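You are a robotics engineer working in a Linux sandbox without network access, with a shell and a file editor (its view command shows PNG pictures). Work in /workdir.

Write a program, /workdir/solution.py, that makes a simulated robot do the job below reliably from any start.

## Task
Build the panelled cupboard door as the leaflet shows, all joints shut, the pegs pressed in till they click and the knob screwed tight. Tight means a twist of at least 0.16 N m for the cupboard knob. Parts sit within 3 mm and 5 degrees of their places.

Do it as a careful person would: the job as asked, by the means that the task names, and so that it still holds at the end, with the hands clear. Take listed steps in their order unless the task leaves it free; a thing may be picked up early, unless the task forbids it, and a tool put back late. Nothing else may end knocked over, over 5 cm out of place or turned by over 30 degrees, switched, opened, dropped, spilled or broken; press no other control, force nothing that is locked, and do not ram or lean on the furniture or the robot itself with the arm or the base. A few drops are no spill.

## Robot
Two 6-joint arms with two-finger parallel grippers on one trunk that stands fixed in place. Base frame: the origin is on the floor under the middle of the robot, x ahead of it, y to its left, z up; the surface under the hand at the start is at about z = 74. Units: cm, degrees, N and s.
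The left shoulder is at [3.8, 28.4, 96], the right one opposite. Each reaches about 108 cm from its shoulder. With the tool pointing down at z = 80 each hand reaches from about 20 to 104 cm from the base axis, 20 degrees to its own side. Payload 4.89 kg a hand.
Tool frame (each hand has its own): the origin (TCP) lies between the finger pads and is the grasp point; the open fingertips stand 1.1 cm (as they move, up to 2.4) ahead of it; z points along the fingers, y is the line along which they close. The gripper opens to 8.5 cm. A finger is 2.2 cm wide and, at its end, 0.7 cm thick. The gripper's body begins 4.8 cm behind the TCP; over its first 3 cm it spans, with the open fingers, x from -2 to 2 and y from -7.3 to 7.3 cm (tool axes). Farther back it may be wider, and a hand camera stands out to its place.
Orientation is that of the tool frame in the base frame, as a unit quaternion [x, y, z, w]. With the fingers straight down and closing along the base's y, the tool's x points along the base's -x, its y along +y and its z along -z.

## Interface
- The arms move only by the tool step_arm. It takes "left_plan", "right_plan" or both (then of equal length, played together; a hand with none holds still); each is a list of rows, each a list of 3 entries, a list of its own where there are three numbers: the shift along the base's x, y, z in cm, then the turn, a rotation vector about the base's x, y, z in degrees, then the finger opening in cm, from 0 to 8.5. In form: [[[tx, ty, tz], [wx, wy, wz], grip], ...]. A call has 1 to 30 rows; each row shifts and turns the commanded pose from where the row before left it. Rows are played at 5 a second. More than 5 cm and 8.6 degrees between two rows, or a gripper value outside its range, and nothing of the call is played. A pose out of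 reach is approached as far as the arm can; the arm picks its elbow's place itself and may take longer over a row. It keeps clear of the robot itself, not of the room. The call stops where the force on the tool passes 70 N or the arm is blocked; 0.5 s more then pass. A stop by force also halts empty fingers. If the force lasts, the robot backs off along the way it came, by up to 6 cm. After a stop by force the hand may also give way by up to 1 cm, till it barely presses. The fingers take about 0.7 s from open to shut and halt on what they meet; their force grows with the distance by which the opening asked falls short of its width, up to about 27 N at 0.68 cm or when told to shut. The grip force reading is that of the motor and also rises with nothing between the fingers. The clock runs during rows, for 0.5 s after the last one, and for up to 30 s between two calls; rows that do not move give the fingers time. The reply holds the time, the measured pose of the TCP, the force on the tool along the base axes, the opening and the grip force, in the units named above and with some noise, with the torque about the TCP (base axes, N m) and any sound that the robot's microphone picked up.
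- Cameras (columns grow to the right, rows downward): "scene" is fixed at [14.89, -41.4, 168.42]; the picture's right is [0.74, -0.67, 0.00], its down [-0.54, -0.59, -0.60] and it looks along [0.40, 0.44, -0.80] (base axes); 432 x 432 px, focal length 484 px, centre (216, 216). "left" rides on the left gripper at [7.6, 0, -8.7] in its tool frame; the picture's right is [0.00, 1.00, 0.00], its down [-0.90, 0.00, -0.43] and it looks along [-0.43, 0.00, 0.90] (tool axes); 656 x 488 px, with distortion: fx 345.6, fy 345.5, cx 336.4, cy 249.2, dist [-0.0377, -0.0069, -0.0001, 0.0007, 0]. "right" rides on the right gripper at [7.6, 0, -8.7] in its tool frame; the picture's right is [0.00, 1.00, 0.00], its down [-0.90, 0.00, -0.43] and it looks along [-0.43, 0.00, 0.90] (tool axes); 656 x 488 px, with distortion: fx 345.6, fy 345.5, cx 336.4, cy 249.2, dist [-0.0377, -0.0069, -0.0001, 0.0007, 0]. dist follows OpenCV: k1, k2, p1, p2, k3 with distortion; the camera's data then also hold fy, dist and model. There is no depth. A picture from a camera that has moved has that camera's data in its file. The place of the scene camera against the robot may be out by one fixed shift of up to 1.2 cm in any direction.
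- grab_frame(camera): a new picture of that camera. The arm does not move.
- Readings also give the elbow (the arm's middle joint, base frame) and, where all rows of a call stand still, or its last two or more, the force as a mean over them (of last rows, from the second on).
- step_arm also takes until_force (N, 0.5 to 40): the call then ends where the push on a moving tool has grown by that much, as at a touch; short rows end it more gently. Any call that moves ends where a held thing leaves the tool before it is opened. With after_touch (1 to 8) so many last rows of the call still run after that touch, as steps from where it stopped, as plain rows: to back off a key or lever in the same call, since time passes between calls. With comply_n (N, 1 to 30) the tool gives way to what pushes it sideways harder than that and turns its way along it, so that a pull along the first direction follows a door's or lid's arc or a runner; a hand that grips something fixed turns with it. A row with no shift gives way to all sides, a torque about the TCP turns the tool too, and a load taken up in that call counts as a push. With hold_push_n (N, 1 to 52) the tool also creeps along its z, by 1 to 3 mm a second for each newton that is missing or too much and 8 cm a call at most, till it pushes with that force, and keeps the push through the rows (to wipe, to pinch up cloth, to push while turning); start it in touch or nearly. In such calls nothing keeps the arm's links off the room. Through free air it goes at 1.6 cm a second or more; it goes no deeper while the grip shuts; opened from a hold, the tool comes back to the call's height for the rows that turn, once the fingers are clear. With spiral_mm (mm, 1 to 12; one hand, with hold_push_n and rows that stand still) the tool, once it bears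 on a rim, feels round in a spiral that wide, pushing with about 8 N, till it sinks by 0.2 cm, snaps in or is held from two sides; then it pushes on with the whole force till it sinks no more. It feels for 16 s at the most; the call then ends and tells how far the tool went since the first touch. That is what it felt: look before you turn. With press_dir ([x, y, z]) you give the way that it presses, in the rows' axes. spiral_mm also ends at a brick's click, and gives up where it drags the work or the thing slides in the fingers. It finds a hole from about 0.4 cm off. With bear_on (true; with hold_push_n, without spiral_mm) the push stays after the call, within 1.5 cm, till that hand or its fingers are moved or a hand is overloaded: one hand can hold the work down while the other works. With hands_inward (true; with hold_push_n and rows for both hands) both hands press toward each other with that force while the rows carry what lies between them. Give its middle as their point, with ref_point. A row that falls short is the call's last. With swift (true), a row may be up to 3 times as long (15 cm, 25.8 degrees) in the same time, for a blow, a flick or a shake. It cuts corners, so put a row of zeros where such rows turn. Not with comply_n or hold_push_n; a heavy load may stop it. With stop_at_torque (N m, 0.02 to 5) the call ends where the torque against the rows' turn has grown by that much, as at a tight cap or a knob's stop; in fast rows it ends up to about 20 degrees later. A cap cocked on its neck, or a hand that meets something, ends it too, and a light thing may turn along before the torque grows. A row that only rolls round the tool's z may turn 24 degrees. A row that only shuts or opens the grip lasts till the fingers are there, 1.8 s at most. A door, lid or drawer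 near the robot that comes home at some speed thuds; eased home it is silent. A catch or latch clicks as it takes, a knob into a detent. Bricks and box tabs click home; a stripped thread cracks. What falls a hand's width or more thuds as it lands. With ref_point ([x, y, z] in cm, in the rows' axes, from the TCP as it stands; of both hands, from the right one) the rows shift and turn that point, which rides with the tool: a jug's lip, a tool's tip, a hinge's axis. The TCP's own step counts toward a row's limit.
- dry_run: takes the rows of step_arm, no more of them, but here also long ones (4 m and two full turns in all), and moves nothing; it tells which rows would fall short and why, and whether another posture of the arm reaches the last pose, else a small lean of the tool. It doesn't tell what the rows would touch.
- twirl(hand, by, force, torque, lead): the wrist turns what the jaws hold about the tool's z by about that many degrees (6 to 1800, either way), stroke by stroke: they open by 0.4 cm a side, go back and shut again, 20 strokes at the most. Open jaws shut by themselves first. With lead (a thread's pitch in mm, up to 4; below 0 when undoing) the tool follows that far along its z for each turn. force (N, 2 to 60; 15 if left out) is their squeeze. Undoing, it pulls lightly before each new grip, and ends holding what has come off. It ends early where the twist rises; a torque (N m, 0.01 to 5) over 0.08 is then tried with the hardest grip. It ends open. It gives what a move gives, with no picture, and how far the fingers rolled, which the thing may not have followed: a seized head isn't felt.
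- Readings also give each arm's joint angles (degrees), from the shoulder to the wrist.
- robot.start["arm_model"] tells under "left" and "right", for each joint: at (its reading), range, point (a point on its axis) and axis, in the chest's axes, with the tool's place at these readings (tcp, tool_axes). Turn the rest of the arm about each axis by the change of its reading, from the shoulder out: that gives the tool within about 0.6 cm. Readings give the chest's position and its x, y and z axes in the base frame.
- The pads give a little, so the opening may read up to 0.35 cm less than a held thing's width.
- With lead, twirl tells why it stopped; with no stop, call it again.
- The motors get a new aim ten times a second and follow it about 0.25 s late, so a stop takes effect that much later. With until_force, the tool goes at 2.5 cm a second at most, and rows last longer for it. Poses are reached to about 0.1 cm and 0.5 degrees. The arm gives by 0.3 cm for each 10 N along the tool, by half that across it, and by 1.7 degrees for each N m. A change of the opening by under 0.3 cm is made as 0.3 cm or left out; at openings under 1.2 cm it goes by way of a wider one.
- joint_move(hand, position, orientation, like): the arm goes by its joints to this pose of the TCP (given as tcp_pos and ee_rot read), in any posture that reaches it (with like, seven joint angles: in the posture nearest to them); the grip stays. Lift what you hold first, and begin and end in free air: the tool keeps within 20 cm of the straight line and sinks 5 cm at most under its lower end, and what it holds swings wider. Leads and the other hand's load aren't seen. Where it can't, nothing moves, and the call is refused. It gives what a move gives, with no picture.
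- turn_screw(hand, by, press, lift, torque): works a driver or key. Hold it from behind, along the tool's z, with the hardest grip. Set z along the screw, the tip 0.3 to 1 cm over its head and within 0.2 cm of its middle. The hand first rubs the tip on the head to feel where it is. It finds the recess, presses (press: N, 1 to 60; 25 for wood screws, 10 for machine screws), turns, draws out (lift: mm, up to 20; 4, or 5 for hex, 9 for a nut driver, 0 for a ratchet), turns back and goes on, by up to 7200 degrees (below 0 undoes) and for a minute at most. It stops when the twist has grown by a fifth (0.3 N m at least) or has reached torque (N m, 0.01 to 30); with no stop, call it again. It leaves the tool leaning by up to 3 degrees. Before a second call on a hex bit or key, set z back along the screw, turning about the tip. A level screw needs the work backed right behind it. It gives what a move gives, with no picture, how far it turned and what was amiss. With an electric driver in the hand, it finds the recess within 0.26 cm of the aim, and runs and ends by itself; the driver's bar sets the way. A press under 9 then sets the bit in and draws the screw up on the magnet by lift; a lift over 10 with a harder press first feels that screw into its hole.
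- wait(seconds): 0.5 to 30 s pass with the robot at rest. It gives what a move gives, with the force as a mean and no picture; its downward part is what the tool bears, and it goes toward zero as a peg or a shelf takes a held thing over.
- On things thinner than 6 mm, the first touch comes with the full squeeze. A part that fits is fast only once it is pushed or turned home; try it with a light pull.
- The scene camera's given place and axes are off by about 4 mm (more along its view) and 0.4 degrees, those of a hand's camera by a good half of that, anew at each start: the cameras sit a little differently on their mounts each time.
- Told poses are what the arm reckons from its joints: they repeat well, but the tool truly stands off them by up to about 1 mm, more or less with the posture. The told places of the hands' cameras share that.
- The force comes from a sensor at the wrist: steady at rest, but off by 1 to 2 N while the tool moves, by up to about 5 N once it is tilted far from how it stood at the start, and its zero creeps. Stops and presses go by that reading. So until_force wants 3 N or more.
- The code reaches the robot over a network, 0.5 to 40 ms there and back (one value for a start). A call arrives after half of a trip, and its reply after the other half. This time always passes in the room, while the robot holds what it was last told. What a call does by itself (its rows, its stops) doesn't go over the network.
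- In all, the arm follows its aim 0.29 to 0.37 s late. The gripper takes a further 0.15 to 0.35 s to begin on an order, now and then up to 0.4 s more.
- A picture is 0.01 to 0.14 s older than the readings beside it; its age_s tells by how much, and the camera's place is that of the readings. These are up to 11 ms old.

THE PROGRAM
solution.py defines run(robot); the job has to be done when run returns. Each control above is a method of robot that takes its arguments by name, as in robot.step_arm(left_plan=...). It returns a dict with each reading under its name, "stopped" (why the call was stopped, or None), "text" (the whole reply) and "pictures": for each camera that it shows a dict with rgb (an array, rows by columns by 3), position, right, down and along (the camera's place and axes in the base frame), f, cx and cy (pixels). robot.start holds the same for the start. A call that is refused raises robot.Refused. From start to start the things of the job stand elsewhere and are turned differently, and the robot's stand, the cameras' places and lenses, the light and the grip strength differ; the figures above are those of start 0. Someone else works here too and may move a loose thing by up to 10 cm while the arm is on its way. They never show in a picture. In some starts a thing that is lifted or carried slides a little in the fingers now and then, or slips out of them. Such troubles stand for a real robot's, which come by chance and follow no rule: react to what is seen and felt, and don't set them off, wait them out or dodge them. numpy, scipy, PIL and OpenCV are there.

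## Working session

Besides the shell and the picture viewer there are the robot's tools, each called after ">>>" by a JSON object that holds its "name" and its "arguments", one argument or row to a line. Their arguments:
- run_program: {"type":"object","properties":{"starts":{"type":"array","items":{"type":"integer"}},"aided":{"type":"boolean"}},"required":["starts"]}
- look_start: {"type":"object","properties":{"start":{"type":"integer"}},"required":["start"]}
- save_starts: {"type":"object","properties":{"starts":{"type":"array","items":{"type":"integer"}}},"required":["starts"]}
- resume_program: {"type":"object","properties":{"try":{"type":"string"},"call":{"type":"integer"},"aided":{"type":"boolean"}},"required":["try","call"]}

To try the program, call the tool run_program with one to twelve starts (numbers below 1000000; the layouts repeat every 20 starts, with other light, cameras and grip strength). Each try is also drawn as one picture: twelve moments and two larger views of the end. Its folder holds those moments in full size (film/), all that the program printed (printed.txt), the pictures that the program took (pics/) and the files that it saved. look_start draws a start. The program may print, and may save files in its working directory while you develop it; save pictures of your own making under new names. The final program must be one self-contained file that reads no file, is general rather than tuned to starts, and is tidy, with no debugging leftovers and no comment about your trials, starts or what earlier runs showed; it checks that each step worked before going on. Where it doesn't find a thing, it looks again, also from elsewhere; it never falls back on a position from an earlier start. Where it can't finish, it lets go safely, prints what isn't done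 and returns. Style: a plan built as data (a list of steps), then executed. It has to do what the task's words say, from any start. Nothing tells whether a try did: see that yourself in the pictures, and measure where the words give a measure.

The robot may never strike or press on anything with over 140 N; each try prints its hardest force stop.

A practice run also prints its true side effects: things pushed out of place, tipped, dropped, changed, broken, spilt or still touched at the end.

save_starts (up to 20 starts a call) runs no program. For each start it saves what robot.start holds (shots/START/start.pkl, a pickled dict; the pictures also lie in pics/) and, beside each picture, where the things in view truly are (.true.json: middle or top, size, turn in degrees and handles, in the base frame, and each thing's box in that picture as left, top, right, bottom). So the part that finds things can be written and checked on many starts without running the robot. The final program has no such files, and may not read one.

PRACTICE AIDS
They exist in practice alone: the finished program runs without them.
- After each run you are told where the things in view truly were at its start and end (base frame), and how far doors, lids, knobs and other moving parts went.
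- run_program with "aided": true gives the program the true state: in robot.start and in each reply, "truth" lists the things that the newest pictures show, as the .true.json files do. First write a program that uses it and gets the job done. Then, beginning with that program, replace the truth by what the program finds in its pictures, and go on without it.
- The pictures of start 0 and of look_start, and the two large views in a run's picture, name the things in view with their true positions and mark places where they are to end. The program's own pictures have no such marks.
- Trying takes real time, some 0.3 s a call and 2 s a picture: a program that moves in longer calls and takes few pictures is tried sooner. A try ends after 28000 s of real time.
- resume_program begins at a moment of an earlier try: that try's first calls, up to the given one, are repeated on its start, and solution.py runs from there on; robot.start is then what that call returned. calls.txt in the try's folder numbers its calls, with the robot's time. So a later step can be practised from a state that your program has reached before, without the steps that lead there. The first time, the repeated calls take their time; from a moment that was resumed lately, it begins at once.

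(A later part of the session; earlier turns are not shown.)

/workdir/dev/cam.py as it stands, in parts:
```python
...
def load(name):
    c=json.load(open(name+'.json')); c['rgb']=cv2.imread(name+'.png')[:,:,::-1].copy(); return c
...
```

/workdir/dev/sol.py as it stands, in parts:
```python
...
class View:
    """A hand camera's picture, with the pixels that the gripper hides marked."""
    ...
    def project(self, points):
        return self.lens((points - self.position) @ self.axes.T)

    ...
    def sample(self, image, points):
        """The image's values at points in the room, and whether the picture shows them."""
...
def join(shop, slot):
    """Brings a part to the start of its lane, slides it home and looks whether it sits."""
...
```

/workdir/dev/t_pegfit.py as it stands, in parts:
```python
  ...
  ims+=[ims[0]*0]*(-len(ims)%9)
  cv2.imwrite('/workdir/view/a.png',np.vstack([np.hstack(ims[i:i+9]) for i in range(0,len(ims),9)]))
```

```bash
cd /workdir; cat src/70_steps.py src/80_run.py
```

```text
# ---------------------------------------------------------------- the steps

def look_around(shop):
    for arm in shop.arms:
        shop.travel(arm, arm.rest)
    shop.survey()


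def true_camera(shop, index):
    """Measures how a hand's camera sits, by looking at resting parts with the wrist turned all round."""
    arm = shop.arms[index]
    parts = [thing for thing in shop.loose() if thing is not shop.knob]
    for part in sorted(parts, key=lambda part: np.linalg.norm(part.pose[:2] - (60, 30 * arm.side))):
        x, y, _ = part.pose
        heading = -Posture(arm.side, np.array([x, y, 90, 0, 0])).roll
        tools = [np.array([x, y + aside, TABLE + height, heading + roll, 0]) for height, aside, rolls in
                 ((18, 3, (45, 135)), (9.5, 0, (135, 45, -45, -135)), (18, -3, (-135, -45))) for roll in rolls]
        if all(shop.room(arm, tool, 8.5, shop.solids()) > 2 for tool in tools):
            break
    else:
        raise Trouble(f'the {arm.name} hand has no room to turn above any part')
    views = []
    for tool in tools:
        shop.travel(arm, tool, 8.5)
        views.append(shop.view(arm))
    near = [(thing.kind, thing.pose) for thing in parts if np.linalg.norm(thing.pose[:2] - (x, y)) < 22]
    mount = calibrate(views, near)
    if mount is None:
        raise Trouble(f'the views of the {arm.name} camera do not agree')
    arm.mount = mount


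def lay_out(shop):
    shop.survey()
    shop.choose_site()


def in_lane(shop, part, slot):
    behind, aside, yaw = shop.lag(part, slot)
    return -slot.lane - 3 < behind < .5 and abs(aside) < (5 if part is shop.hinge else 1) and abs(yaw) < 10


def join(shop, slot):
    """Brings a part to the start of its lane, slides it home and looks whether it sits."""
    start = compose(shop.door, np.add(slot.place, (-slot.lane, 0, 0)))
    part = min((thing for thing in shop.loose() if thing.name == slot.part),
               key=lambda thing: np.linalg.norm((thing.pose - start)[:2]))
    for thing in shop.in_the_way(slot, part):
        shop.park(thing)
    for _ in range(3):
        if part.kind is RAIL and not part.groove_seen:
            shop.find_groove(part)
        if in_lane(shop, part, slot):
            break
        shop.carry(part, *shop.way_to(part, start))
    else:
        raise Trouble(f'the {part.name} does not lie in its lane')
    if part is shop.knob_stile:
        straighten_rails(shop)
    slide(shop, part, slot)
    if part is shop.knob_stile:
        for inner in shop.built():
            if inner.kind is not STILE:
                inner.base, inner.place = shop.hinge, relative(SLOTS[0].place, np.array(inner.slot.place))
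    shop.inspect(shop.active)
    if part.slot is None:
        raise Trouble(f'the {part.name} is not seen sitting in its place')


def straighten_rails(shop):
    """Slides those rails home again whose free tenons would miss the knob stile's mortises."""
    for rail in shop.built():
        _, aside, yaw = shop.lag(rail, rail.slot)
        if rail.kind.boxes == RAIL.boxes and abs(aside - RAIL.half[0] * np.radians(yaw)) > .24:
            slide(shop, rail, rail.slot)


def slide(shop, part, slot):
    """Holds a part on the table and pushes it along its lane till it stops; feels sideways if it stops short."""
    part.place = part.pose - (0, 0, wrap(part.pose[2] - shop.door[2] - slot.place[2]) - shop.lag(part, slot)[2])
    choice = shop.choose_grip(part, part.pose, [(0, compose(shop.door, slot.place))], symmetry=360)
    if choice is None:
        raise Trouble(f'no grip slides the {part.name} home')
    grip, arm = choice[0], choice[0].arm
    if shop.hinge.slot and arm is not shop.inspector:
        shop.inspect(arm)
    shop.grasp(part, grip, shop.approach(part, grip, part.pose))
    start = shop.lag(part, slot)[0]

    def tool(behind, aside=0):
        return grip.tool(compose(shop.door, np.add(slot.place, (behind, aside, 0))))

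    arm.touch(tool(start), 12, .3)
    short = -start
    for aside in (0, .15, -.15, .3, -.3):
        arm.touch(tool(max(start, -short - 1.2), aside), 12, .4)
        if not arm.touch(tool(max(start, -1), aside), 15, .4):
            arm.touch(tool(2, aside), 20 if part is shop.knob_stile else 12, .15)
        short = (tool(0) - arm.tool)[:3] @ turn(shop.door[2])[:, 0]
        if short < .3:
            part.place, part.slot = compose(shop.door, slot.place), slot
            shop.let_go()
            return
    arm.touch(tool(-slot.lane), 20, .4)
    part.place = compose(shop.door, np.add(slot.place, (-slot.lane, 0, 0)))
    raise Trouble(f'the {part.name} stops {short:.1f} cm short of its place')


def square_door(shop):
    """Presses the knob stile toward the batten and shifts it sideways till the joints are shut and square."""
    stile, ahead, left = shop.knob_stile, *turn(shop.site[2]).T[:2]
    for tolerance in (1, 1, 1.3, 1.6, None):
        shop.inspect(shop.active)
        if stile.slot is None:
            raise Trouble('the knob stile is not seen sitting in its place')
        off = shop.lag(stile, stile.slot)
        if (abs(off) < np.multiply((.1, .1, .3), tolerance or 2)).all():
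            return
        choice = tolerance and shop.choose_grip(stile, stile.pose, [(0, stile.pose)])
        if not choice:
            raise Trouble(f'the knob stile stays {np.hypot(*off[:2]):.1f} cm and {abs(off[2]):.1f} degrees off')
        grip, arm = choice[0], choice[0].arm
        shop.travel(arm, raised(grip.tool(stile.pose), HOVER), grip.opening)
        shop.grasp(stile, grip, stile.pose)
        flush = grip.tool((*stile.pose[:2], shop.site[2] - 90))
        arm.touch(flush, 12, .2)
        arm.touch(flush + (*(2 * ahead), 0, 0), 15, .15)
        sideways = [(-off[1] / 5 * left, (0, 0, 0))] * 5
        arm.play([STILL] * 5 + sideways + [STILL] * 3, hold_push_n=15, press_dir=list(ahead))
        shop.let_go()


def search_pattern(step, along, across):
    """Points of a honeycomb within an ellipse, from the middle outward."""
    points = [((i + j % 2 / 2) * step, j * step * .87) for i in range(-9, 10) for j in range(-9, 10)]
    reach = {(x, y): np.hypot(x / along, y / across) for x, y in points}
    return [point for point in sorted(points, key=reach.get) if reach[point] <= 1]


def peg_joint(shop, stile_name, along):
    """Sets a peg into a hole of a stile, unless a dropped one has fallen into it, and presses it in."""
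    stile = next(thing for thing in shop.built() if thing.name == stile_name)
    spot = np.array([along, .7, 0])
    hole = compose(stile.pose, spot)
    for peg in shop.pegs:
        if peg.place is not None and not peg.kind.tilt and np.linalg.norm((peg.pose - hole)[:2]) < .5:
            peg.base = peg.place = None
    if not (any(peg.place is None for peg in shop.pegs) and press_peg(shop, stile, spot)):
        set_peg(shop, stile, spot)
        if not press_peg(shop, stile, spot):
            raise Trouble('no peg is felt standing in the hole')
    peg = next(peg for peg in shop.pegs if peg.place is None)
    peg.kind, peg.base, peg.place = PRESSED_PEG, stile, spot


def set_peg(shop, stile, spot):
    """Takes a peg, a dropped one first, and feels it into a hole. Its place counts as unknown till it is pressed."""
    for peg in shop.pegs:
        shop.right_peg(peg)
    hole = compose(stile.pose, spot)
    spare = [peg for peg in shop.pegs if peg.place is not None and peg.base not in shop.built() and not peg.kind.tilt]
    for peg in sorted(spare, key=lambda peg: (peg.base is shop.block, np.linalg.norm((peg.pose - hole)[:2]))):
        if choice := shop.choose_grip(peg, peg.pose, [(0, hole)], PEG):
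            break
    else:
        raise Trouble('no peg can be brought to the hole')
    grip, start, goal = choice
    arm, put, turned = grip.arm, grip.leaving(PEG), spot + relative(hole, goal)
    shop.lift(peg, grip, start)
    shop.travel(arm, raised(put.tool(goal), HOVER))
    if (seen := shop.measure(stile, [shop.view(arm)])) is not None:
        stile.place = seen
    for offset in search_pattern(.3, .95, .55):
        tool = put.tool(compose(compose(stile.pose, turned), (*offset, 0)))
        arm.move(raised(tool, 3), .08)
        arm.touch(raised(tool, -.7), 6, .3)
        if arm.tool[2] - tool[2] < .6:
            break
        arm.move(raised(arm.tool, tool[2] + 3 - arm.tool[2]))
    else:
        raise Trouble('the peg does not go into the hole')
    peg.base = peg.place = None
    shop.let_go()


def press_peg(shop, stile, spot):
    """Feels with the shut fingers whether a peg stands in a hole, and if so presses it till it clicks."""
    hole = compose(stile.pose, spot)
    choice = shop.choose_grip(Thing('peg head', PEG_HEAD), hole, [(0, hole)])
    if choice is None:
        raise Trouble('no hand can press the peg')
    grip, pose, _ = choice
    arm, tool = grip.arm, grip.tool(pose)

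    def clicked():
        return sum(arm.clicks for arm in shop.arms) > sum(peg.kind is PRESSED_PEG for peg in shop.pegs)

    shop.travel(arm, raised(tool, 3), 0)
    arm.move(raised(tool, 2), .1)
    if felt := arm.touch(raised(tool, -.8), 5, .3):
        arm.touch(raised(tool, -3.5), 25, .2)
        if not clicked():
            arm.play([STILL] * 25, hold_push_n=52, press_dir=[0, 0, -1])
        if not clicked():
            raise Trouble('the peg does not click')
    arm.move(raised(tool, 3))
    return felt


def seat_knob(shop):
    """Feels the knob onto the stud and gives it its first half turn."""
    knob, stile = shop.knob, shop.knob_stile
    shop.right_knob()
    grip, start, goal = shop.way_to(knob, compose(stile.pose, (*STUD[:2], 0)), after=SEATED_KNOB, lean=0)
    arm = grip.arm
    shop.lift(knob, grip, start)
    yaw = goal[2] - Posture(arm.side, grip.tool(goal)).roll

    def tool(spot, offset, height):
        return raised(grip.tool(compose((*compose(stile.pose, (*spot, 0))[:2], yaw), (*offset, 0))), height)

    def feel(spot, offset, level):
        """The height at which the knob's foot comes to rest, by the tool."""
        arm.move(tool(spot, offset, level + .7), .04)
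        arm.touch(tool(spot, offset, level - 1.2), 4, .1)
        height = arm.tool[2] - tool(spot, offset, 0)[2]
        arm.move(raised(arm.tool, level + .7 - height))
        return height

    shop.travel(arm, tool(STUD[:2], (0, 0), HOVER + 1))
    shop.locate(arm, stile)
    top = feel(STUD[:2] + (-2.2, 0), (0, 0), THICK + .3) + STUD[2] - THICK
    arm.move(raised(arm.tool, 1.5))
    for offset in search_pattern(.11, .75, .4):
        arm.move(tool(STUD[:2], offset, top + .4), .04)
        arm.touch(tool(STUD[:2], offset, top - 1.5), 4, .1)
        sunk = tool(STUD[:2], offset, top)[2] - arm.tool[2]
        if .25 < sunk < .8:
            break
        arm.move(raised(arm.tool, sunk + .4))
    else:
        raise Trouble('the knob does not go onto the stud')
    arm.play([((0, 0, 0), (0, 0, -8))] * 18, hold_push_n=5)
    knob.kind, knob.base, knob.place = SEATED_KNOB, stile, np.array([*STUD[:2], 0])
    shop.held = knob, grip, None


def screw_knob(shop):
    """Turns the knob till the twist rises."""
    if not shop.held:
        choice = shop.choose_grip(shop.knob, shop.knob.pose, [(0, shop.knob.pose)])
        if choice is None:
            raise Trouble('no hand can take the knob on its stud')
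        grip, pose, _ = choice
        shop.travel(grip.arm, raised(grip.tool(pose), HOVER), grip.opening)
        shop.grasp(shop.knob, grip, pose)
    arm = shop.active
    centre = arm.tool[:2]
    for _ in range(12):
        stopped = arm.call('twirl', hand=arm.name, by=360, force=20, torque=.25, lead=1)
        if stopped and 'torque asked' in stopped:
            shop.let_go()
            return
        if stopped:
            raise Trouble(stopped)
        arm.move(np.array([*centre, *arm.tool[2:4], 0]), .1)
    raise Trouble('the knob does not come tight')


# ---------------------------------------------------------------- the plan

@dataclass(frozen=True)
class Step:
    name: str
    action: callable
    arguments: tuple = ()


PEG_HOLES = [(stile, where, along * way) for stile, way in (('hinge stile', 1), ('knob stile', -1))
             for where, along in (('left', 12.5), ('middle', 0), ('right', -12.5))]

PLAN = [Step('first look', look_around),
        *(Step(f'{name} camera', true_camera, (index,)) for index, name in enumerate(SIDE)),
        Step('site of the door', lay_out),
        *(Step(slot.name, join, (slot,)) for slot in SLOTS),
        Step('joints shut', square_door),
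        *(Step(f'{where} peg of the {stile}', peg_joint, (stile, along)) for stile, where, along in PEG_HOLES),
        Step('knob set', seat_knob),
        Step('knob tight', screw_knob),
        Step('door square', square_door)]

ATTEMPTS = 6


def run(robot):
    shop = Workshop(robot)
    attempts = {step.name: 0 for step in PLAN}
    troubled = False
    while (left := [step for step in PLAN if step.name not in shop.done]) and attempts[left[0].name] < ATTEMPTS:
        step = left[0]
        try:
            if troubled:
                shop.take_stock()
                troubled = False
            else:
                step.action(shop, *step.arguments)
                shop.done.add(step.name)
                attempts[step.name] += 1
        except Exception as trouble:
            print(f'{step.name}: {trouble}')
            attempts[step.name] += 1
            troubled = True
    try:
        shop.secure()
        shop.travel(shop.active, shop.active.rest)
    except Trouble as trouble:
        print(f'standing clear: {trouble}')
    print('Not done: ' + ', '.join(step.name for step in left) if left else 'The door is built.')
```

```bash
cd /workdir; cat dev/exp_part.py dev/replay.py dev/logger.py dev/lg.sh dev/pg.sh devbuild.sh build.sh; ls runs/040_start60 runs/040_start60/film; for s in 60 61 62 63 64 65 66 67 68 69 70 71; do echo == $s; grep -h -E "DROP|ODD" runs/040_start$s/log.txt | cut -c1-160 | tail -5; head -12 runs/040_start$s/printed.txt | cut -c1-150; done
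```

```text
_tv = Workshop.travel
def _slipping(s, arm, goal, opening=None):
    rng = _S.setdefault('rng', np.random.default_rng(int(abs(s.arms[0].robot.start['left_tcp_pos'][1]) * 1000) + 11))
    if s.held and s.held[0] in s.things[1:-1] and _sys._getframe(2).f_code.co_name == 'carry' and _S.get("last") != _S.get("step") and np.linalg.norm((goal - arm.tool)[:2]) > 12 and len(s.route(arm, goal, [])) == 1:
        _S["last"] = _S.get("step"); rows = arm.rows(goal, 3)[:26] + [STILL] * 3
        at = int(rng.uniform(.25, .9) * (len(rows) - 3))
        plan = [[list(map(float, a)), list(map(float, b)), 8.5 if i >= at - 2 else 0.] for i, (a, b) in enumerate(rows)]
        L('DROP', s.held[0].name, at, len(rows)); _S['dropped'] = True
        arm.call('step_arm', **{arm.name + '_plan': plan}); arm.jaws(0)
    return _tv(s, arm, goal, opening)
Workshop.travel = _slipping
_vw = Workshop.view
def _seen(s, arm):
    v = _vw(s, arm)
    for t in _S.get('truth') or []:
        if (t['tilt'] > 1 or t['centre'][2] > 75.5 and t['name'][-4:] in ('rail', 'anel')) and t['name'] != 'door leaflet':
            key = (t['name'], t['tilt'], *np.round(t['centre']))
            if key not in _S.setdefault('odd', set()): _S['odd'].add(key); L('ODD', t['name'], t['centre'], t['yaw'], t['tilt'])
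    return v
Workshop.view = _seen
PLAN = PLAN[:12]
import sys,os,json,pickle,glob,re; sys.path.insert(0,'/workdir/dev')
from cam import load
from sol import *
import sol
np.set_printoptions(suppress=True,linewidth=200,precision=2)
src=open('/workdir/dev/logger.py').read(); exec(src[src.index('def _load'):src.index('PLAN = [_mk')])
class FR: start={}
def state(run,n):
    d=f'/workdir/runs/{run}/'; k=max(int(re.findall(r'state_(\d+)',f)[0]) for f in glob.glob(d+'state_*') if int(re.findall(r'state_(\d+)',f)[0])<=n)
    shop=Workshop(FR); _load(shop,pickle.load(open(d+f'state_{k}.pkl','rb'))); return shop
def pic(run,n,shop=None,opening=8.5):
    ns=[int(x) for x in re.findall(r'#(\d+) pic',open(f'/workdir/runs/{run}/log.txt').read())]
    fs=sorted((f for f in glob.glob(f'/workdir/runs/{run}/pics/*.png') if '/000_' not in f),key=lambda f:int(os.path.basename(f).split('_')[0])); assert len(fs)>=len(ns)-1,(len(fs),len(ns))
    f=fs[ns.index(n)]; h=f[:-4].split('_')[-1]
    shop=shop or state(run,n); arm=shop.arms[h=='right']
    class A: view=staticmethod(lambda:View(load(f[:-4]),opening,arm.mount))
    return shop.view(A)
def draw(v,kind,pose,others=(),scale=2):
    im=cv2.resize(v.rgb[:,:,::-1].astype(np.uint8),None,fx=scale,fy=scale,interpolation=cv2.INTER_CUBIC)
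    m=cv2.resize(v.open_pixels,None,fx=scale,fy=scale); im[m==0]=im[m==0]//2+np.uint8([60,0,0])
    for e in edges_in([v],kind,pose,others,0):
        e.lock(); ok=(abs(e.misfit(pose))<1.5)&(e.weight>.2)
        for p,o in zip(v.project(e.points),ok): cv2.circle(im,tuple(int(x) for x in (p+.5)*scale),1,(0,255,0) if o else (0,0,255),-1)
    return im


# ================================================================ DEV ONLY
import time as _time, sys as _sys, traceback as _tb, builtins as _b, pickle as _pk
_log = open('log.txt', 'w'); _S = {}
def L(*a): _log.write(f"{_S.get('t', 0):6.1f} " + ' '.join(str(x) for x in a) + '\n'); _log.flush()
def print(*a): L('PRINT', *a); _b.print(*[str(x)[:130] for x in a])
def R2(x, n=2): return None if x is None else np.round(np.array(x, float), n).tolist()
_NM = {'dark rail': 'dark middle rail', 'panel': 'raised panel', 'peg block': 'joint peg block', 'knob': 'cupboard knob', 'peg': 'joint peg'}
def _err(name, pose):
    T = [t for t in _S.get('truth') or [] if t['name'] == _NM.get(name, name)]
    if not T or pose is None: return ''
    t = min(T, key=lambda t: np.hypot(*(pose[:2] - t['centre'][:2])))
    add = 180 if 'stile' in name else 90 if name in ('end rail', 'dark rail', 'panel') else 0
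    return f"err {R2(pose[:2] - t['centre'][:2])} {wrap(pose[2] - t['yaw'] - add, 360 if 'stile' in name or name == 'end rail' else 180) * (name != 'knob'):.1f} tilt {t['tilt']}"
class _Proxy:
    def __init__(s, r): s.r = r; s.start = r.start; s.Refused = r.Refused; s.n = 0
    def __getattr__(s, k):
        def f(**a):
            o = getattr(s.r, k)(**a); s.n += 1; _S['t'] = o.get('clock', _S.get('t', 0)); _S['n'] = s.n
            if k == 'grab_frame':
                _S['truth'] = o.get('truth'); L(f"  #{s.n} pic {a['camera']}"); return o
            h = a.get('hand') or ('left' if 'left_plan' in a else 'right')
            fn = _sys._getframe(2)
            while fn.f_code.co_name in ('play', 'call', 'move', 'touch', 'jaws', 'travel'): fn = fn.f_back
            ex = {x: v for x, v in a.items() if x not in ('hand', 'left_plan', 'right_plan')}
            q = Rotation.from_quat(o[h + '_ee_rot']).as_matrix(); yaw = np.degrees(np.arctan2(-q[0, 1], q[1, 1]))
            L(f"  #{s.n} {fn.f_code.co_name} {h[0]} p{o[h + '_tcp_pos']} y{yaw:.1f} l{np.degrees(np.arctan2(q[:, 2] @ turn(yaw)[:, 0], -q[2, 2])):.1f} F{o[h + '_contact_force']} g{o[h + '_opening']}",
              ex or '', (o['stopped'] or '')[:160].replace('the force on the tool changed by as much as was asked; the commanded pose now lies on the row', 'FORCE@').split('@')[0], o.get('heard') or '')
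            return o
        return f
def _wrapf(owner, name, after):
    g = getattr(owner, name)
    def f(*a, **k):
        r = g(*a, **k); after(r, *a, **k); return r
    setattr(owner, name, f)
_fit = fit
def fit(*a, **k):
    r = _fit(*a, **k); _S['share'] = r[1]; return r
_fk = find_knob
def find_knob(*a, **k):
    r = _fk(*a, **k); _S['share'] = r[0]; return r
_gd = groove_depth
def groove_depth(v, p, side, o):
    r = _gd(v, p, side, o); L('groove', side, R2(r)); return r
_cal = calibrate
def calibrate(*a):
    r = _cal(*a); L('mount', R2(r)); return r
_wrapf(Workshop, 'measure', lambda r, s, t, v: L('measure', t.name, R2(t.pose), '->', R2(r), f"q{_S['share']:.2f}", _err(t.name, r)))
_wrapf(Workshop, 'find_parts', lambda r, s, v, lost, *a: [L('found', t.name, R2(t.pose), _err(t.name, t.pose)) for t in lost])
_wrapf(Workshop, 'find_groove', lambda r, s, t: L('grooved', R2(t.pose), t.groove_seen, _err(t.name, t.pose)))
_wrapf(Workshop, 'inspect', lambda r, s, a: L('door', a.name, R2(relative(s.site, s.door)), *[f'{t.slot.name[0]}{t.slot.name.split()[1][0]}{R2(s.lag(t, t.slot))}' for t in s.built() if t is not s.hinge and t.base is None]))
_wrapf(Workshop, 'unseat', lambda r, s, t: L('UNSEAT', t.name))
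_wrapf(Workshop, 'grasp', lambda r, s, t, g, p: L('grasped', t.name, g.arm.name, g.shift, g.flip, g.lean, g.floor, g.slack))
_ka = knob_attitude
def knob_attitude(v, n):
    r = _ka(v, n); L('attitude', R2(r[1]), {KNOB: 'up', LYING_KNOB: 'lying', UPENDED_KNOB: 'upended'}[r[0]], R2(r[2]), _err('knob', r[2])); return r
_fp = fit_peg
def fit_peg(v, b, t):
    r = _fp(v, b, t); T = [u for u in _S.get('truth') or [] if u['name'] == 'joint peg']
    u = min(T, key=lambda u: np.hypot(*(r[3][:2] - u['centre'][:2]))) if T else None
    L('fitpeg', len(v), R2(b.mean(1), 1), 'belief', R2(r[0]), 'tilt', R2(r[1], 0), 'level', R2(r[2]), R2(r[3], 1), u and f"err {R2(r[3][:2] - u['centre'][:2])} z {u['centre'][2]} tilt {u['tilt']}"); return r
_wrapf(Workshop, 'tip', lambda r, s, t, *k: L('tipped', t.name, r, t.kind.tilt, R2(t.pose)))
_ts = Workshop.take_stock
def _take(s):
    try: _ts(s)
    except Trouble: raise
    except Exception: L(_tb.format_exc()); raise
Workshop.take_stock = _take
def _mk(st):
    def act(shop, *a):
        L('STEP', st.name); _S['shop'] = shop; _S['step'] = st.name
        r = [arm.robot for arm in shop.arms]; rp = [arm.reply for arm in shop.arms]
        for arm in shop.arms: arm.robot = arm.reply = None
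        _pk.dump(_dump(shop), open(f"state_{_S.get('n', 0)}.pkl", 'wb'))
        for arm, x, y in zip(shop.arms, r, rp): arm.robot, arm.reply = x, y
        try: st.action(shop, *a)
        except Trouble: raise
        except Exception: L(_tb.format_exc()); raise
    return Step(st.name, act, st.arguments)
def _dump(shop):
    al = shop.things + shop.pegs
    return dict(things=[(t.place, None if t.base is None else al.index(t.base), None if t.slot is None else t.slot.name, t.groove_seen) for t in al],
                kinds=[(t.kind.tilt, t.kind.boxes[0][2]) for t in shop.pegs], table=shop.table, leaflet=None if shop.leaflet is None else shop.leaflet.points, site=shop.site, done=set(shop.done), surveys=shop.surveys,
                block_yaw=shop.block_yaw, mounts=[a.mount for a in shop.arms], openings=[a.opening for a in shop.arms], active=shop.arms.index(shop.active))
def _load(shop, d):
    al = shop.things + shop.pegs
    for t, (p, b, sl, g) in zip(al, d['things']):
        t.place, t.base, t.slot, t.groove_seen = p, None if b is None else al[b], next((s for s in SLOTS if s.name == sl), None), g
    shop.table, shop.site, shop.done, shop.surveys, shop.block_yaw = d['table'], d['site'], d['done'], d['surveys'], d['block_yaw']
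    for t, (a, b) in zip(shop.pegs, d.get('kinds', ())): t.kind = {(0, SOCKET): PEG, (0, .35): PRESSED_PEG}.get((a, b)) or peg_kind(a, b)
    if shop.knob.base: shop.knob.kind = SEATED_KNOB
    shop.arms[0].clicks = sum(t.kind is PRESSED_PEG for t in shop.pegs)
    shop.leaflet = ConvexHull(d['leaflet']); shop.active = shop.arms[d['active']]
    for a, m, o in zip(shop.arms, d['mounts'], d['openings']): a.mount, a.opening = m, o
PLAN = [_mk(s) for s in PLAN]
_run = run
RESUME = None
def run(robot):
    if RESUME:
        init = Workshop.__init__
        def again(s, r): init(s, r); _load(s, _pk.loads(bytes.fromhex(RESUME[min(RESUME, key=lambda t: abs(t - robot.start['clock']))])))
        Workshop.__init__ = again
    try: _run(_Proxy(robot))
    except Exception: L(_tb.format_exc()); _b.print(_tb.format_exc()[-400:])
#!/bin/bash
# lg.sh run start : log without the plain travel lines
grep -v -E '^ *[0-9.]+ +#[0-9]+ (pic|survey|true_camera|look_around)' /workdir/runs/$1_start$2/log.txt | cut -c1-${3:-190}
#!/bin/bash
# pg.sh run start : peg stage, condensed
awk '/STEP left peg of the hinge/{on=1} on' /workdir/runs/$1_start$2/log.txt | grep -E 'STEP|PRINT|DROP|fitpeg|tipped|grasped|Traceback|Error' | grep -v -E 'fitpeg 3 .* tilt 0.0 level 0.8 .* z 76.9 tilt 0' | cut -c1-${3:-170}
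#!/bin/bash
# devbuild.sh [extra.py] [state.pkl ...] : solution.py with the logger; with states, resumes from the one whose clock fits
cd /workdir; ./build.sh
X=""; if [[ "$1" == *.py ]]; then X=$1; shift; fi
cat dev/sol.py dev/logger.py $X > solution.py
if [ -n "$1" ]; then python3 - "$@" <<'P'
import sys,re,os
d={}
for f in sys.argv[1:]:
    n=re.findall(r'state_(\d+)',f)[0]
    t=float(re.search(r'^ *([\d.]+) +#%s '%n,open(os.path.dirname(f)+'/log.txt').read(),re.M).group(1)); d[t]=open(f,'rb').read().hex(); print(os.path.dirname(f),n,t)
s=open('solution.py').read(); s=s.replace("RESUME = None","RESUME = %r"%d); open('solution.py','w').write(s)
P
fi
#!/bin/bash
cd /workdir; cat src/[0-9]*.py > ${1:-dev/sol.py}
runs/040_start60:
calls.txt
film
film.png
log.txt
pics
printed.txt
solution.py
state_0.pkl
state_123.pkl
state_152.pkl
state_184.pkl
state_19.pkl
state_207.pkl
state_230.pkl
state_253.pkl
state_276.pkl
state_35.pkl
state_52.pkl
state_69.pkl
state_95.pkl

runs/040_start60/film:
00_0s.png
01_38s.png
02_55s.png
03_83s.png
04_104s.png
05_141s.png
06_169s.png
07_213s.png
08_254s.png
09_321s.png
10_383s.png
11_468s.png
== 60
 265.9 DROP end rail 12 21
 279.8 ODD end rail [63.2, 16.1, 76.1] -115.0 29
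hinge stile: stopped in row 4 (left hand): the held thing left the tool; the commanded pose is now the measured one
right rail: the end rail has left the fingers
right rail: the end rail is not seen where it lay
right rail: the end rail is not seen where it lay
right rail: the end rail is not seen where it lay
right rail: the end rail is not seen where it lay
right rail: the end rail is not seen where it lay
Not done: right rail, middle rail, left panel, right panel, knob stile, joints shut
== 61
 294.1 DROP panel 7 15
 306.2 ODD raised panel [72.1, -1.2, 76.7] 80.0 15
 306.2 ODD joint peg [64.8, -2.0, 76.4] -116.0 90
 306.2 ODD joint peg [68.8, -6.2, 76.9] -55.0 22
left rail: stopped in row 19 (left hand): the held thing left the tool; the commanded pose is now the measured one
right rail: the panel has left the fingers
right rail: the panel is not seen where it lay
right rail: the panel is not seen where it lay
right rail: the panel is not seen where it lay
right rail: the panel is not seen where it lay
right rail: the panel is not seen where it lay
Not done: right rail, middle rail, left panel, right panel, knob stile, joints shut
== 62
 268.2 DROP end rail 7 22
 281.4 ODD end rail [51.3, 30.6, 76.0] 84.0 90
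right rail: the end rail has left the fingers
right rail: the end rail is not seen where it lay
right rail: the end rail is not seen where it lay
right rail: the end rail is not seen where it lay
right rail: the end rail is not seen where it lay
right rail: the end rail is not seen where it lay
Not done: right rail, middle rail, left panel, right panel, knob stile, joints shut
== 63
 268.2 DROP end rail 8 17
 428.1 DROP dark rail 4 16
 525.0 DROP panel 4 12
 536.1 ODD raised panel [67.9, 18.6, 76.1] 93.0 18
right rail: the end rail has left the fingers
middle rail: the fingers met something on their way down to the dark rail
middle rail: the dark rail has left the fingers
left panel: the panel has left the fingers
left panel: there is no way to move the panel aside
left panel: there is no way to move the panel aside
left panel: there is no way to move the panel aside
left panel: there is no way to move the panel aside
left panel: there is no way to move the panel aside
Not done: left panel, right panel, knob stile, joints shut
== 64
 208.7 DROP panel 7 18
 221.4 ODD raised panel [60.6, 16.7, 76.1] 89.0 16
 348.9 ODD raised panel [60.6, 16.5, 76.1] 90.0 16
 387.3 ODD raised panel [60.5, 16.4, 76.1] 90.0 16
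right rail: the panel has left the fingers
middle rail: the panel is not seen where it lay
middle rail: the fingers met something on their way down to the panel
middle rail: stopped in row 3 (left hand): the held thing left the tool; the commanded pose is now the measured one
middle rail: the fingers met something on their way down to the panel
middle rail: the fingers met something on their way down to the panel
middle rail: the fingers met something on their way down to the panel
Not done: middle rail, left panel, right panel, knob stile, joints shut
== 65
 125.4 DROP panel 9 18
 138.5 ODD raised panel [63.6, 10.2, 76.9] 83.0 19
hinge stile: the panel has left the fingers
hinge stile: the panel is not seen where it lay
hinge stile: the panel is not seen where it lay
hinge stile: the panel is not seen where it lay
hinge stile: the panel is not seen where it lay
hinge stile: the panel is not seen where it lay
Not done: hinge stile, left rail, right rail, middle rail, left panel, right panel, knob stile, joints shut
== 66
 214.2 DROP panel 5 11
 353.2 DROP dark rail 9 15
 445.4 DROP panel 3 14
 545.5 DROP panel 11 21
 558.1 ODD raised panel [66.7, 21.0, 78.0] 82.0 0
right rail: the panel has left the fingers
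middle rail: the dark rail has left the fingers
left panel: the panel has left the fingers
right panel: the panel has left the fingers
right panel: the panel is not found
right panel: the end rail is not found
right panel: the panel is not found
right panel: the panel is not found
right panel: the end rail is not found
Not done: right panel, knob stile, joints shut
== 67
 354.2 DROP dark rail 4 11
 365.6 ODD dark middle rail [67.5, 19.6, 77.2] 68.0 18
 454.4 DROP panel 4 17
 554.8 DROP panel 9 21
 567.8 ODD raised panel [78.6, 23.4, 76.9] 137.0 18
right rail: the end rail has left the fingers
middle rail: the dark rail has left the fingers
left panel: the panel has left the fingers
right panel: the panel has left the fingers
right panel: the panel is not seen where it lay
right panel: the panel is not seen where it lay
right panel: the panel is not seen where it lay
right panel: the panel is not seen where it lay
right panel: the panel is not seen where it lay
Not done: right panel, knob stile, joints shut
== 68
 124.8 DROP hinge stile 8 15
 287.8 DROP end rail 10 20
 406.5 DROP end rail 16 29
 595.7 DROP dark rail 6 13
 606.5 ODD dark middle rail [58.4, 21.0, 76.0] -140.0 90
hinge stile: the hinge stile has left the fingers
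left rail: the fingers met something on their way down to the end rail
left rail: the end rail has left the fingers
right rail: the end rail has left the fingers
right rail: stopped in row 4 (left hand): the held thing left the tool; the commanded pose is now the measured one
middle rail: stopped in row 4 (left hand): the held thing left the tool; the commanded pose is now the measured one
middle rail: the dark rail has left the fingers
middle rail: the dark rail is not seen where it lay
middle rail: the dark rail is not seen where it lay
middle rail: the dark rail is not seen where it lay
middle rail: the dark rail is not seen where it lay
Not done: middle rail, left panel, right panel, knob stile, joints shut
== 69
 209.9 DROP panel 1 8
 354.1 DROP dark rail 2 10
 448.4 DROP panel 3 15
 615.1 DROP panel 11 19
 628.2 ODD raised panel [67.5, 13.9, 76.7] -79.0 17
right rail: the panel has left the fingers
middle rail: the dark rail has left the fingers
left panel: the panel has left the fingers
left panel: the fingers met something on their way down to the panel
right panel: the panel has left the fingers
right panel: the panel is not found
right panel: the panel is not found
right panel: the panel is not found
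right panel: the panel is not found
right panel: the panel is not found
Not done: right panel, knob stile, joints shut
== 70
 119.6 DROP panel 11 16
 131.2 ODD raised panel [55.4, 20.3, 78.0] 46.0 0
 196.5 ODD raised panel [55.6, 21.1, 78.0] 49.0 0
hinge stile: the panel has left the fingers
hinge stile: the panel is not found
left rail: there is no way to move the panel aside
left rail: the panel is not found
left rail: the panel is not found
left rail: the panel is not found
left rail: the panel is not found
left rail: the panel is not found
Not done: left rail, right rail, middle rail, left panel, right panel, knob stile, joints shut
== 71
 203.7 DROP end rail 17 29
 328.1 DROP dark rail 7 17
 414.7 DROP panel 3 15
 520.2 DROP panel 13 19
 532.8 ODD raised panel [54.8, -4.8, 76.3] 75.0 13
right rail: the end rail has left the fingers
middle rail: the dark rail has left the fingers
left panel: the panel has left the fingers
right panel: the panel has left the fingers
right panel: the dark rail is not found
right panel: the dark rail is not found
right panel: the dark rail is not found
right panel: the dark rail is not found
right panel: the dark rail is not found
Not done: right panel, knob stile, joints shut
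```

```bash
cd /workdir; ./build.sh solution.py; cp -r src dev/src_040; python3 -c "import ast;ast.parse(open('solution.py').read())"; wc -l solution.py
```

```text
1658 solution.py
```

```bash
cd /workdir; cat > dev/t_odd.py <<'E'
import sys; sys.path.insert(0,'/workdir/dev')
from replay import *
tiles=[]
for s in range(60,72):
    run=f'040_start{s}'; log=open(f'/workdir/runs/{run}/log.txt').read().split('\n')
    odd=[(i,l) for i,l in enumerate(log) if ' ODD ' in l and 'peg' not in l][-1]
    c=np.array(json.loads(re.search(r'\[.*\]',odd[1]).group(0)))
    ns=[int(x) for x in re.findall(r'#(\d+) pic','\n'.join(log[odd[0]-1:]))]
    alln=[int(x) for x in re.findall(r'#(\d+) pic','\n'.join(log))]
    fs=sorted((f for f in glob.glob(f'/workdir/runs/{run}/pics/*.png') if '/000_' not in f),key=lambda f:int(os.path.basename(f).split('_')[0]))
    best=None
    for n in ns[:16]:
        f=fs[alln.index(n)]; v=View(load(f[:-4]),8.5,np.zeros(6)); uv=v.project(c); d=np.linalg.norm(c-v.position)
        if 80<uv[0]<570 and 60<uv[1]<330 and v.sample(v.red,c[None])[1][0] and (best is None or d<best[0]): best=(d,v,uv,n)
    d,v,uv,n=best; r=int(13*345/d)
    im=cv2.getRectSubPix(v.rgb[:,:,::-1].astype(np.uint8),(2*r,2*r),tuple(map(float,uv))); im=cv2.resize(im,(400,400),interpolation=cv2.INTER_CUBIC)
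    cv2.putText(im,f'{s} #{n}',(5,20),0,.7,(0,0,255),2); tiles.append(im)
cv2.imwrite('/workdir/view/a.png',np.vstack([np.hstack(tiles[i:i+4]) for i in (0,4,8)]))
E
./build.sh; OMP_NUM_THREADS=1 python3 dev/t_odd.py
```

```text
(no output)
```

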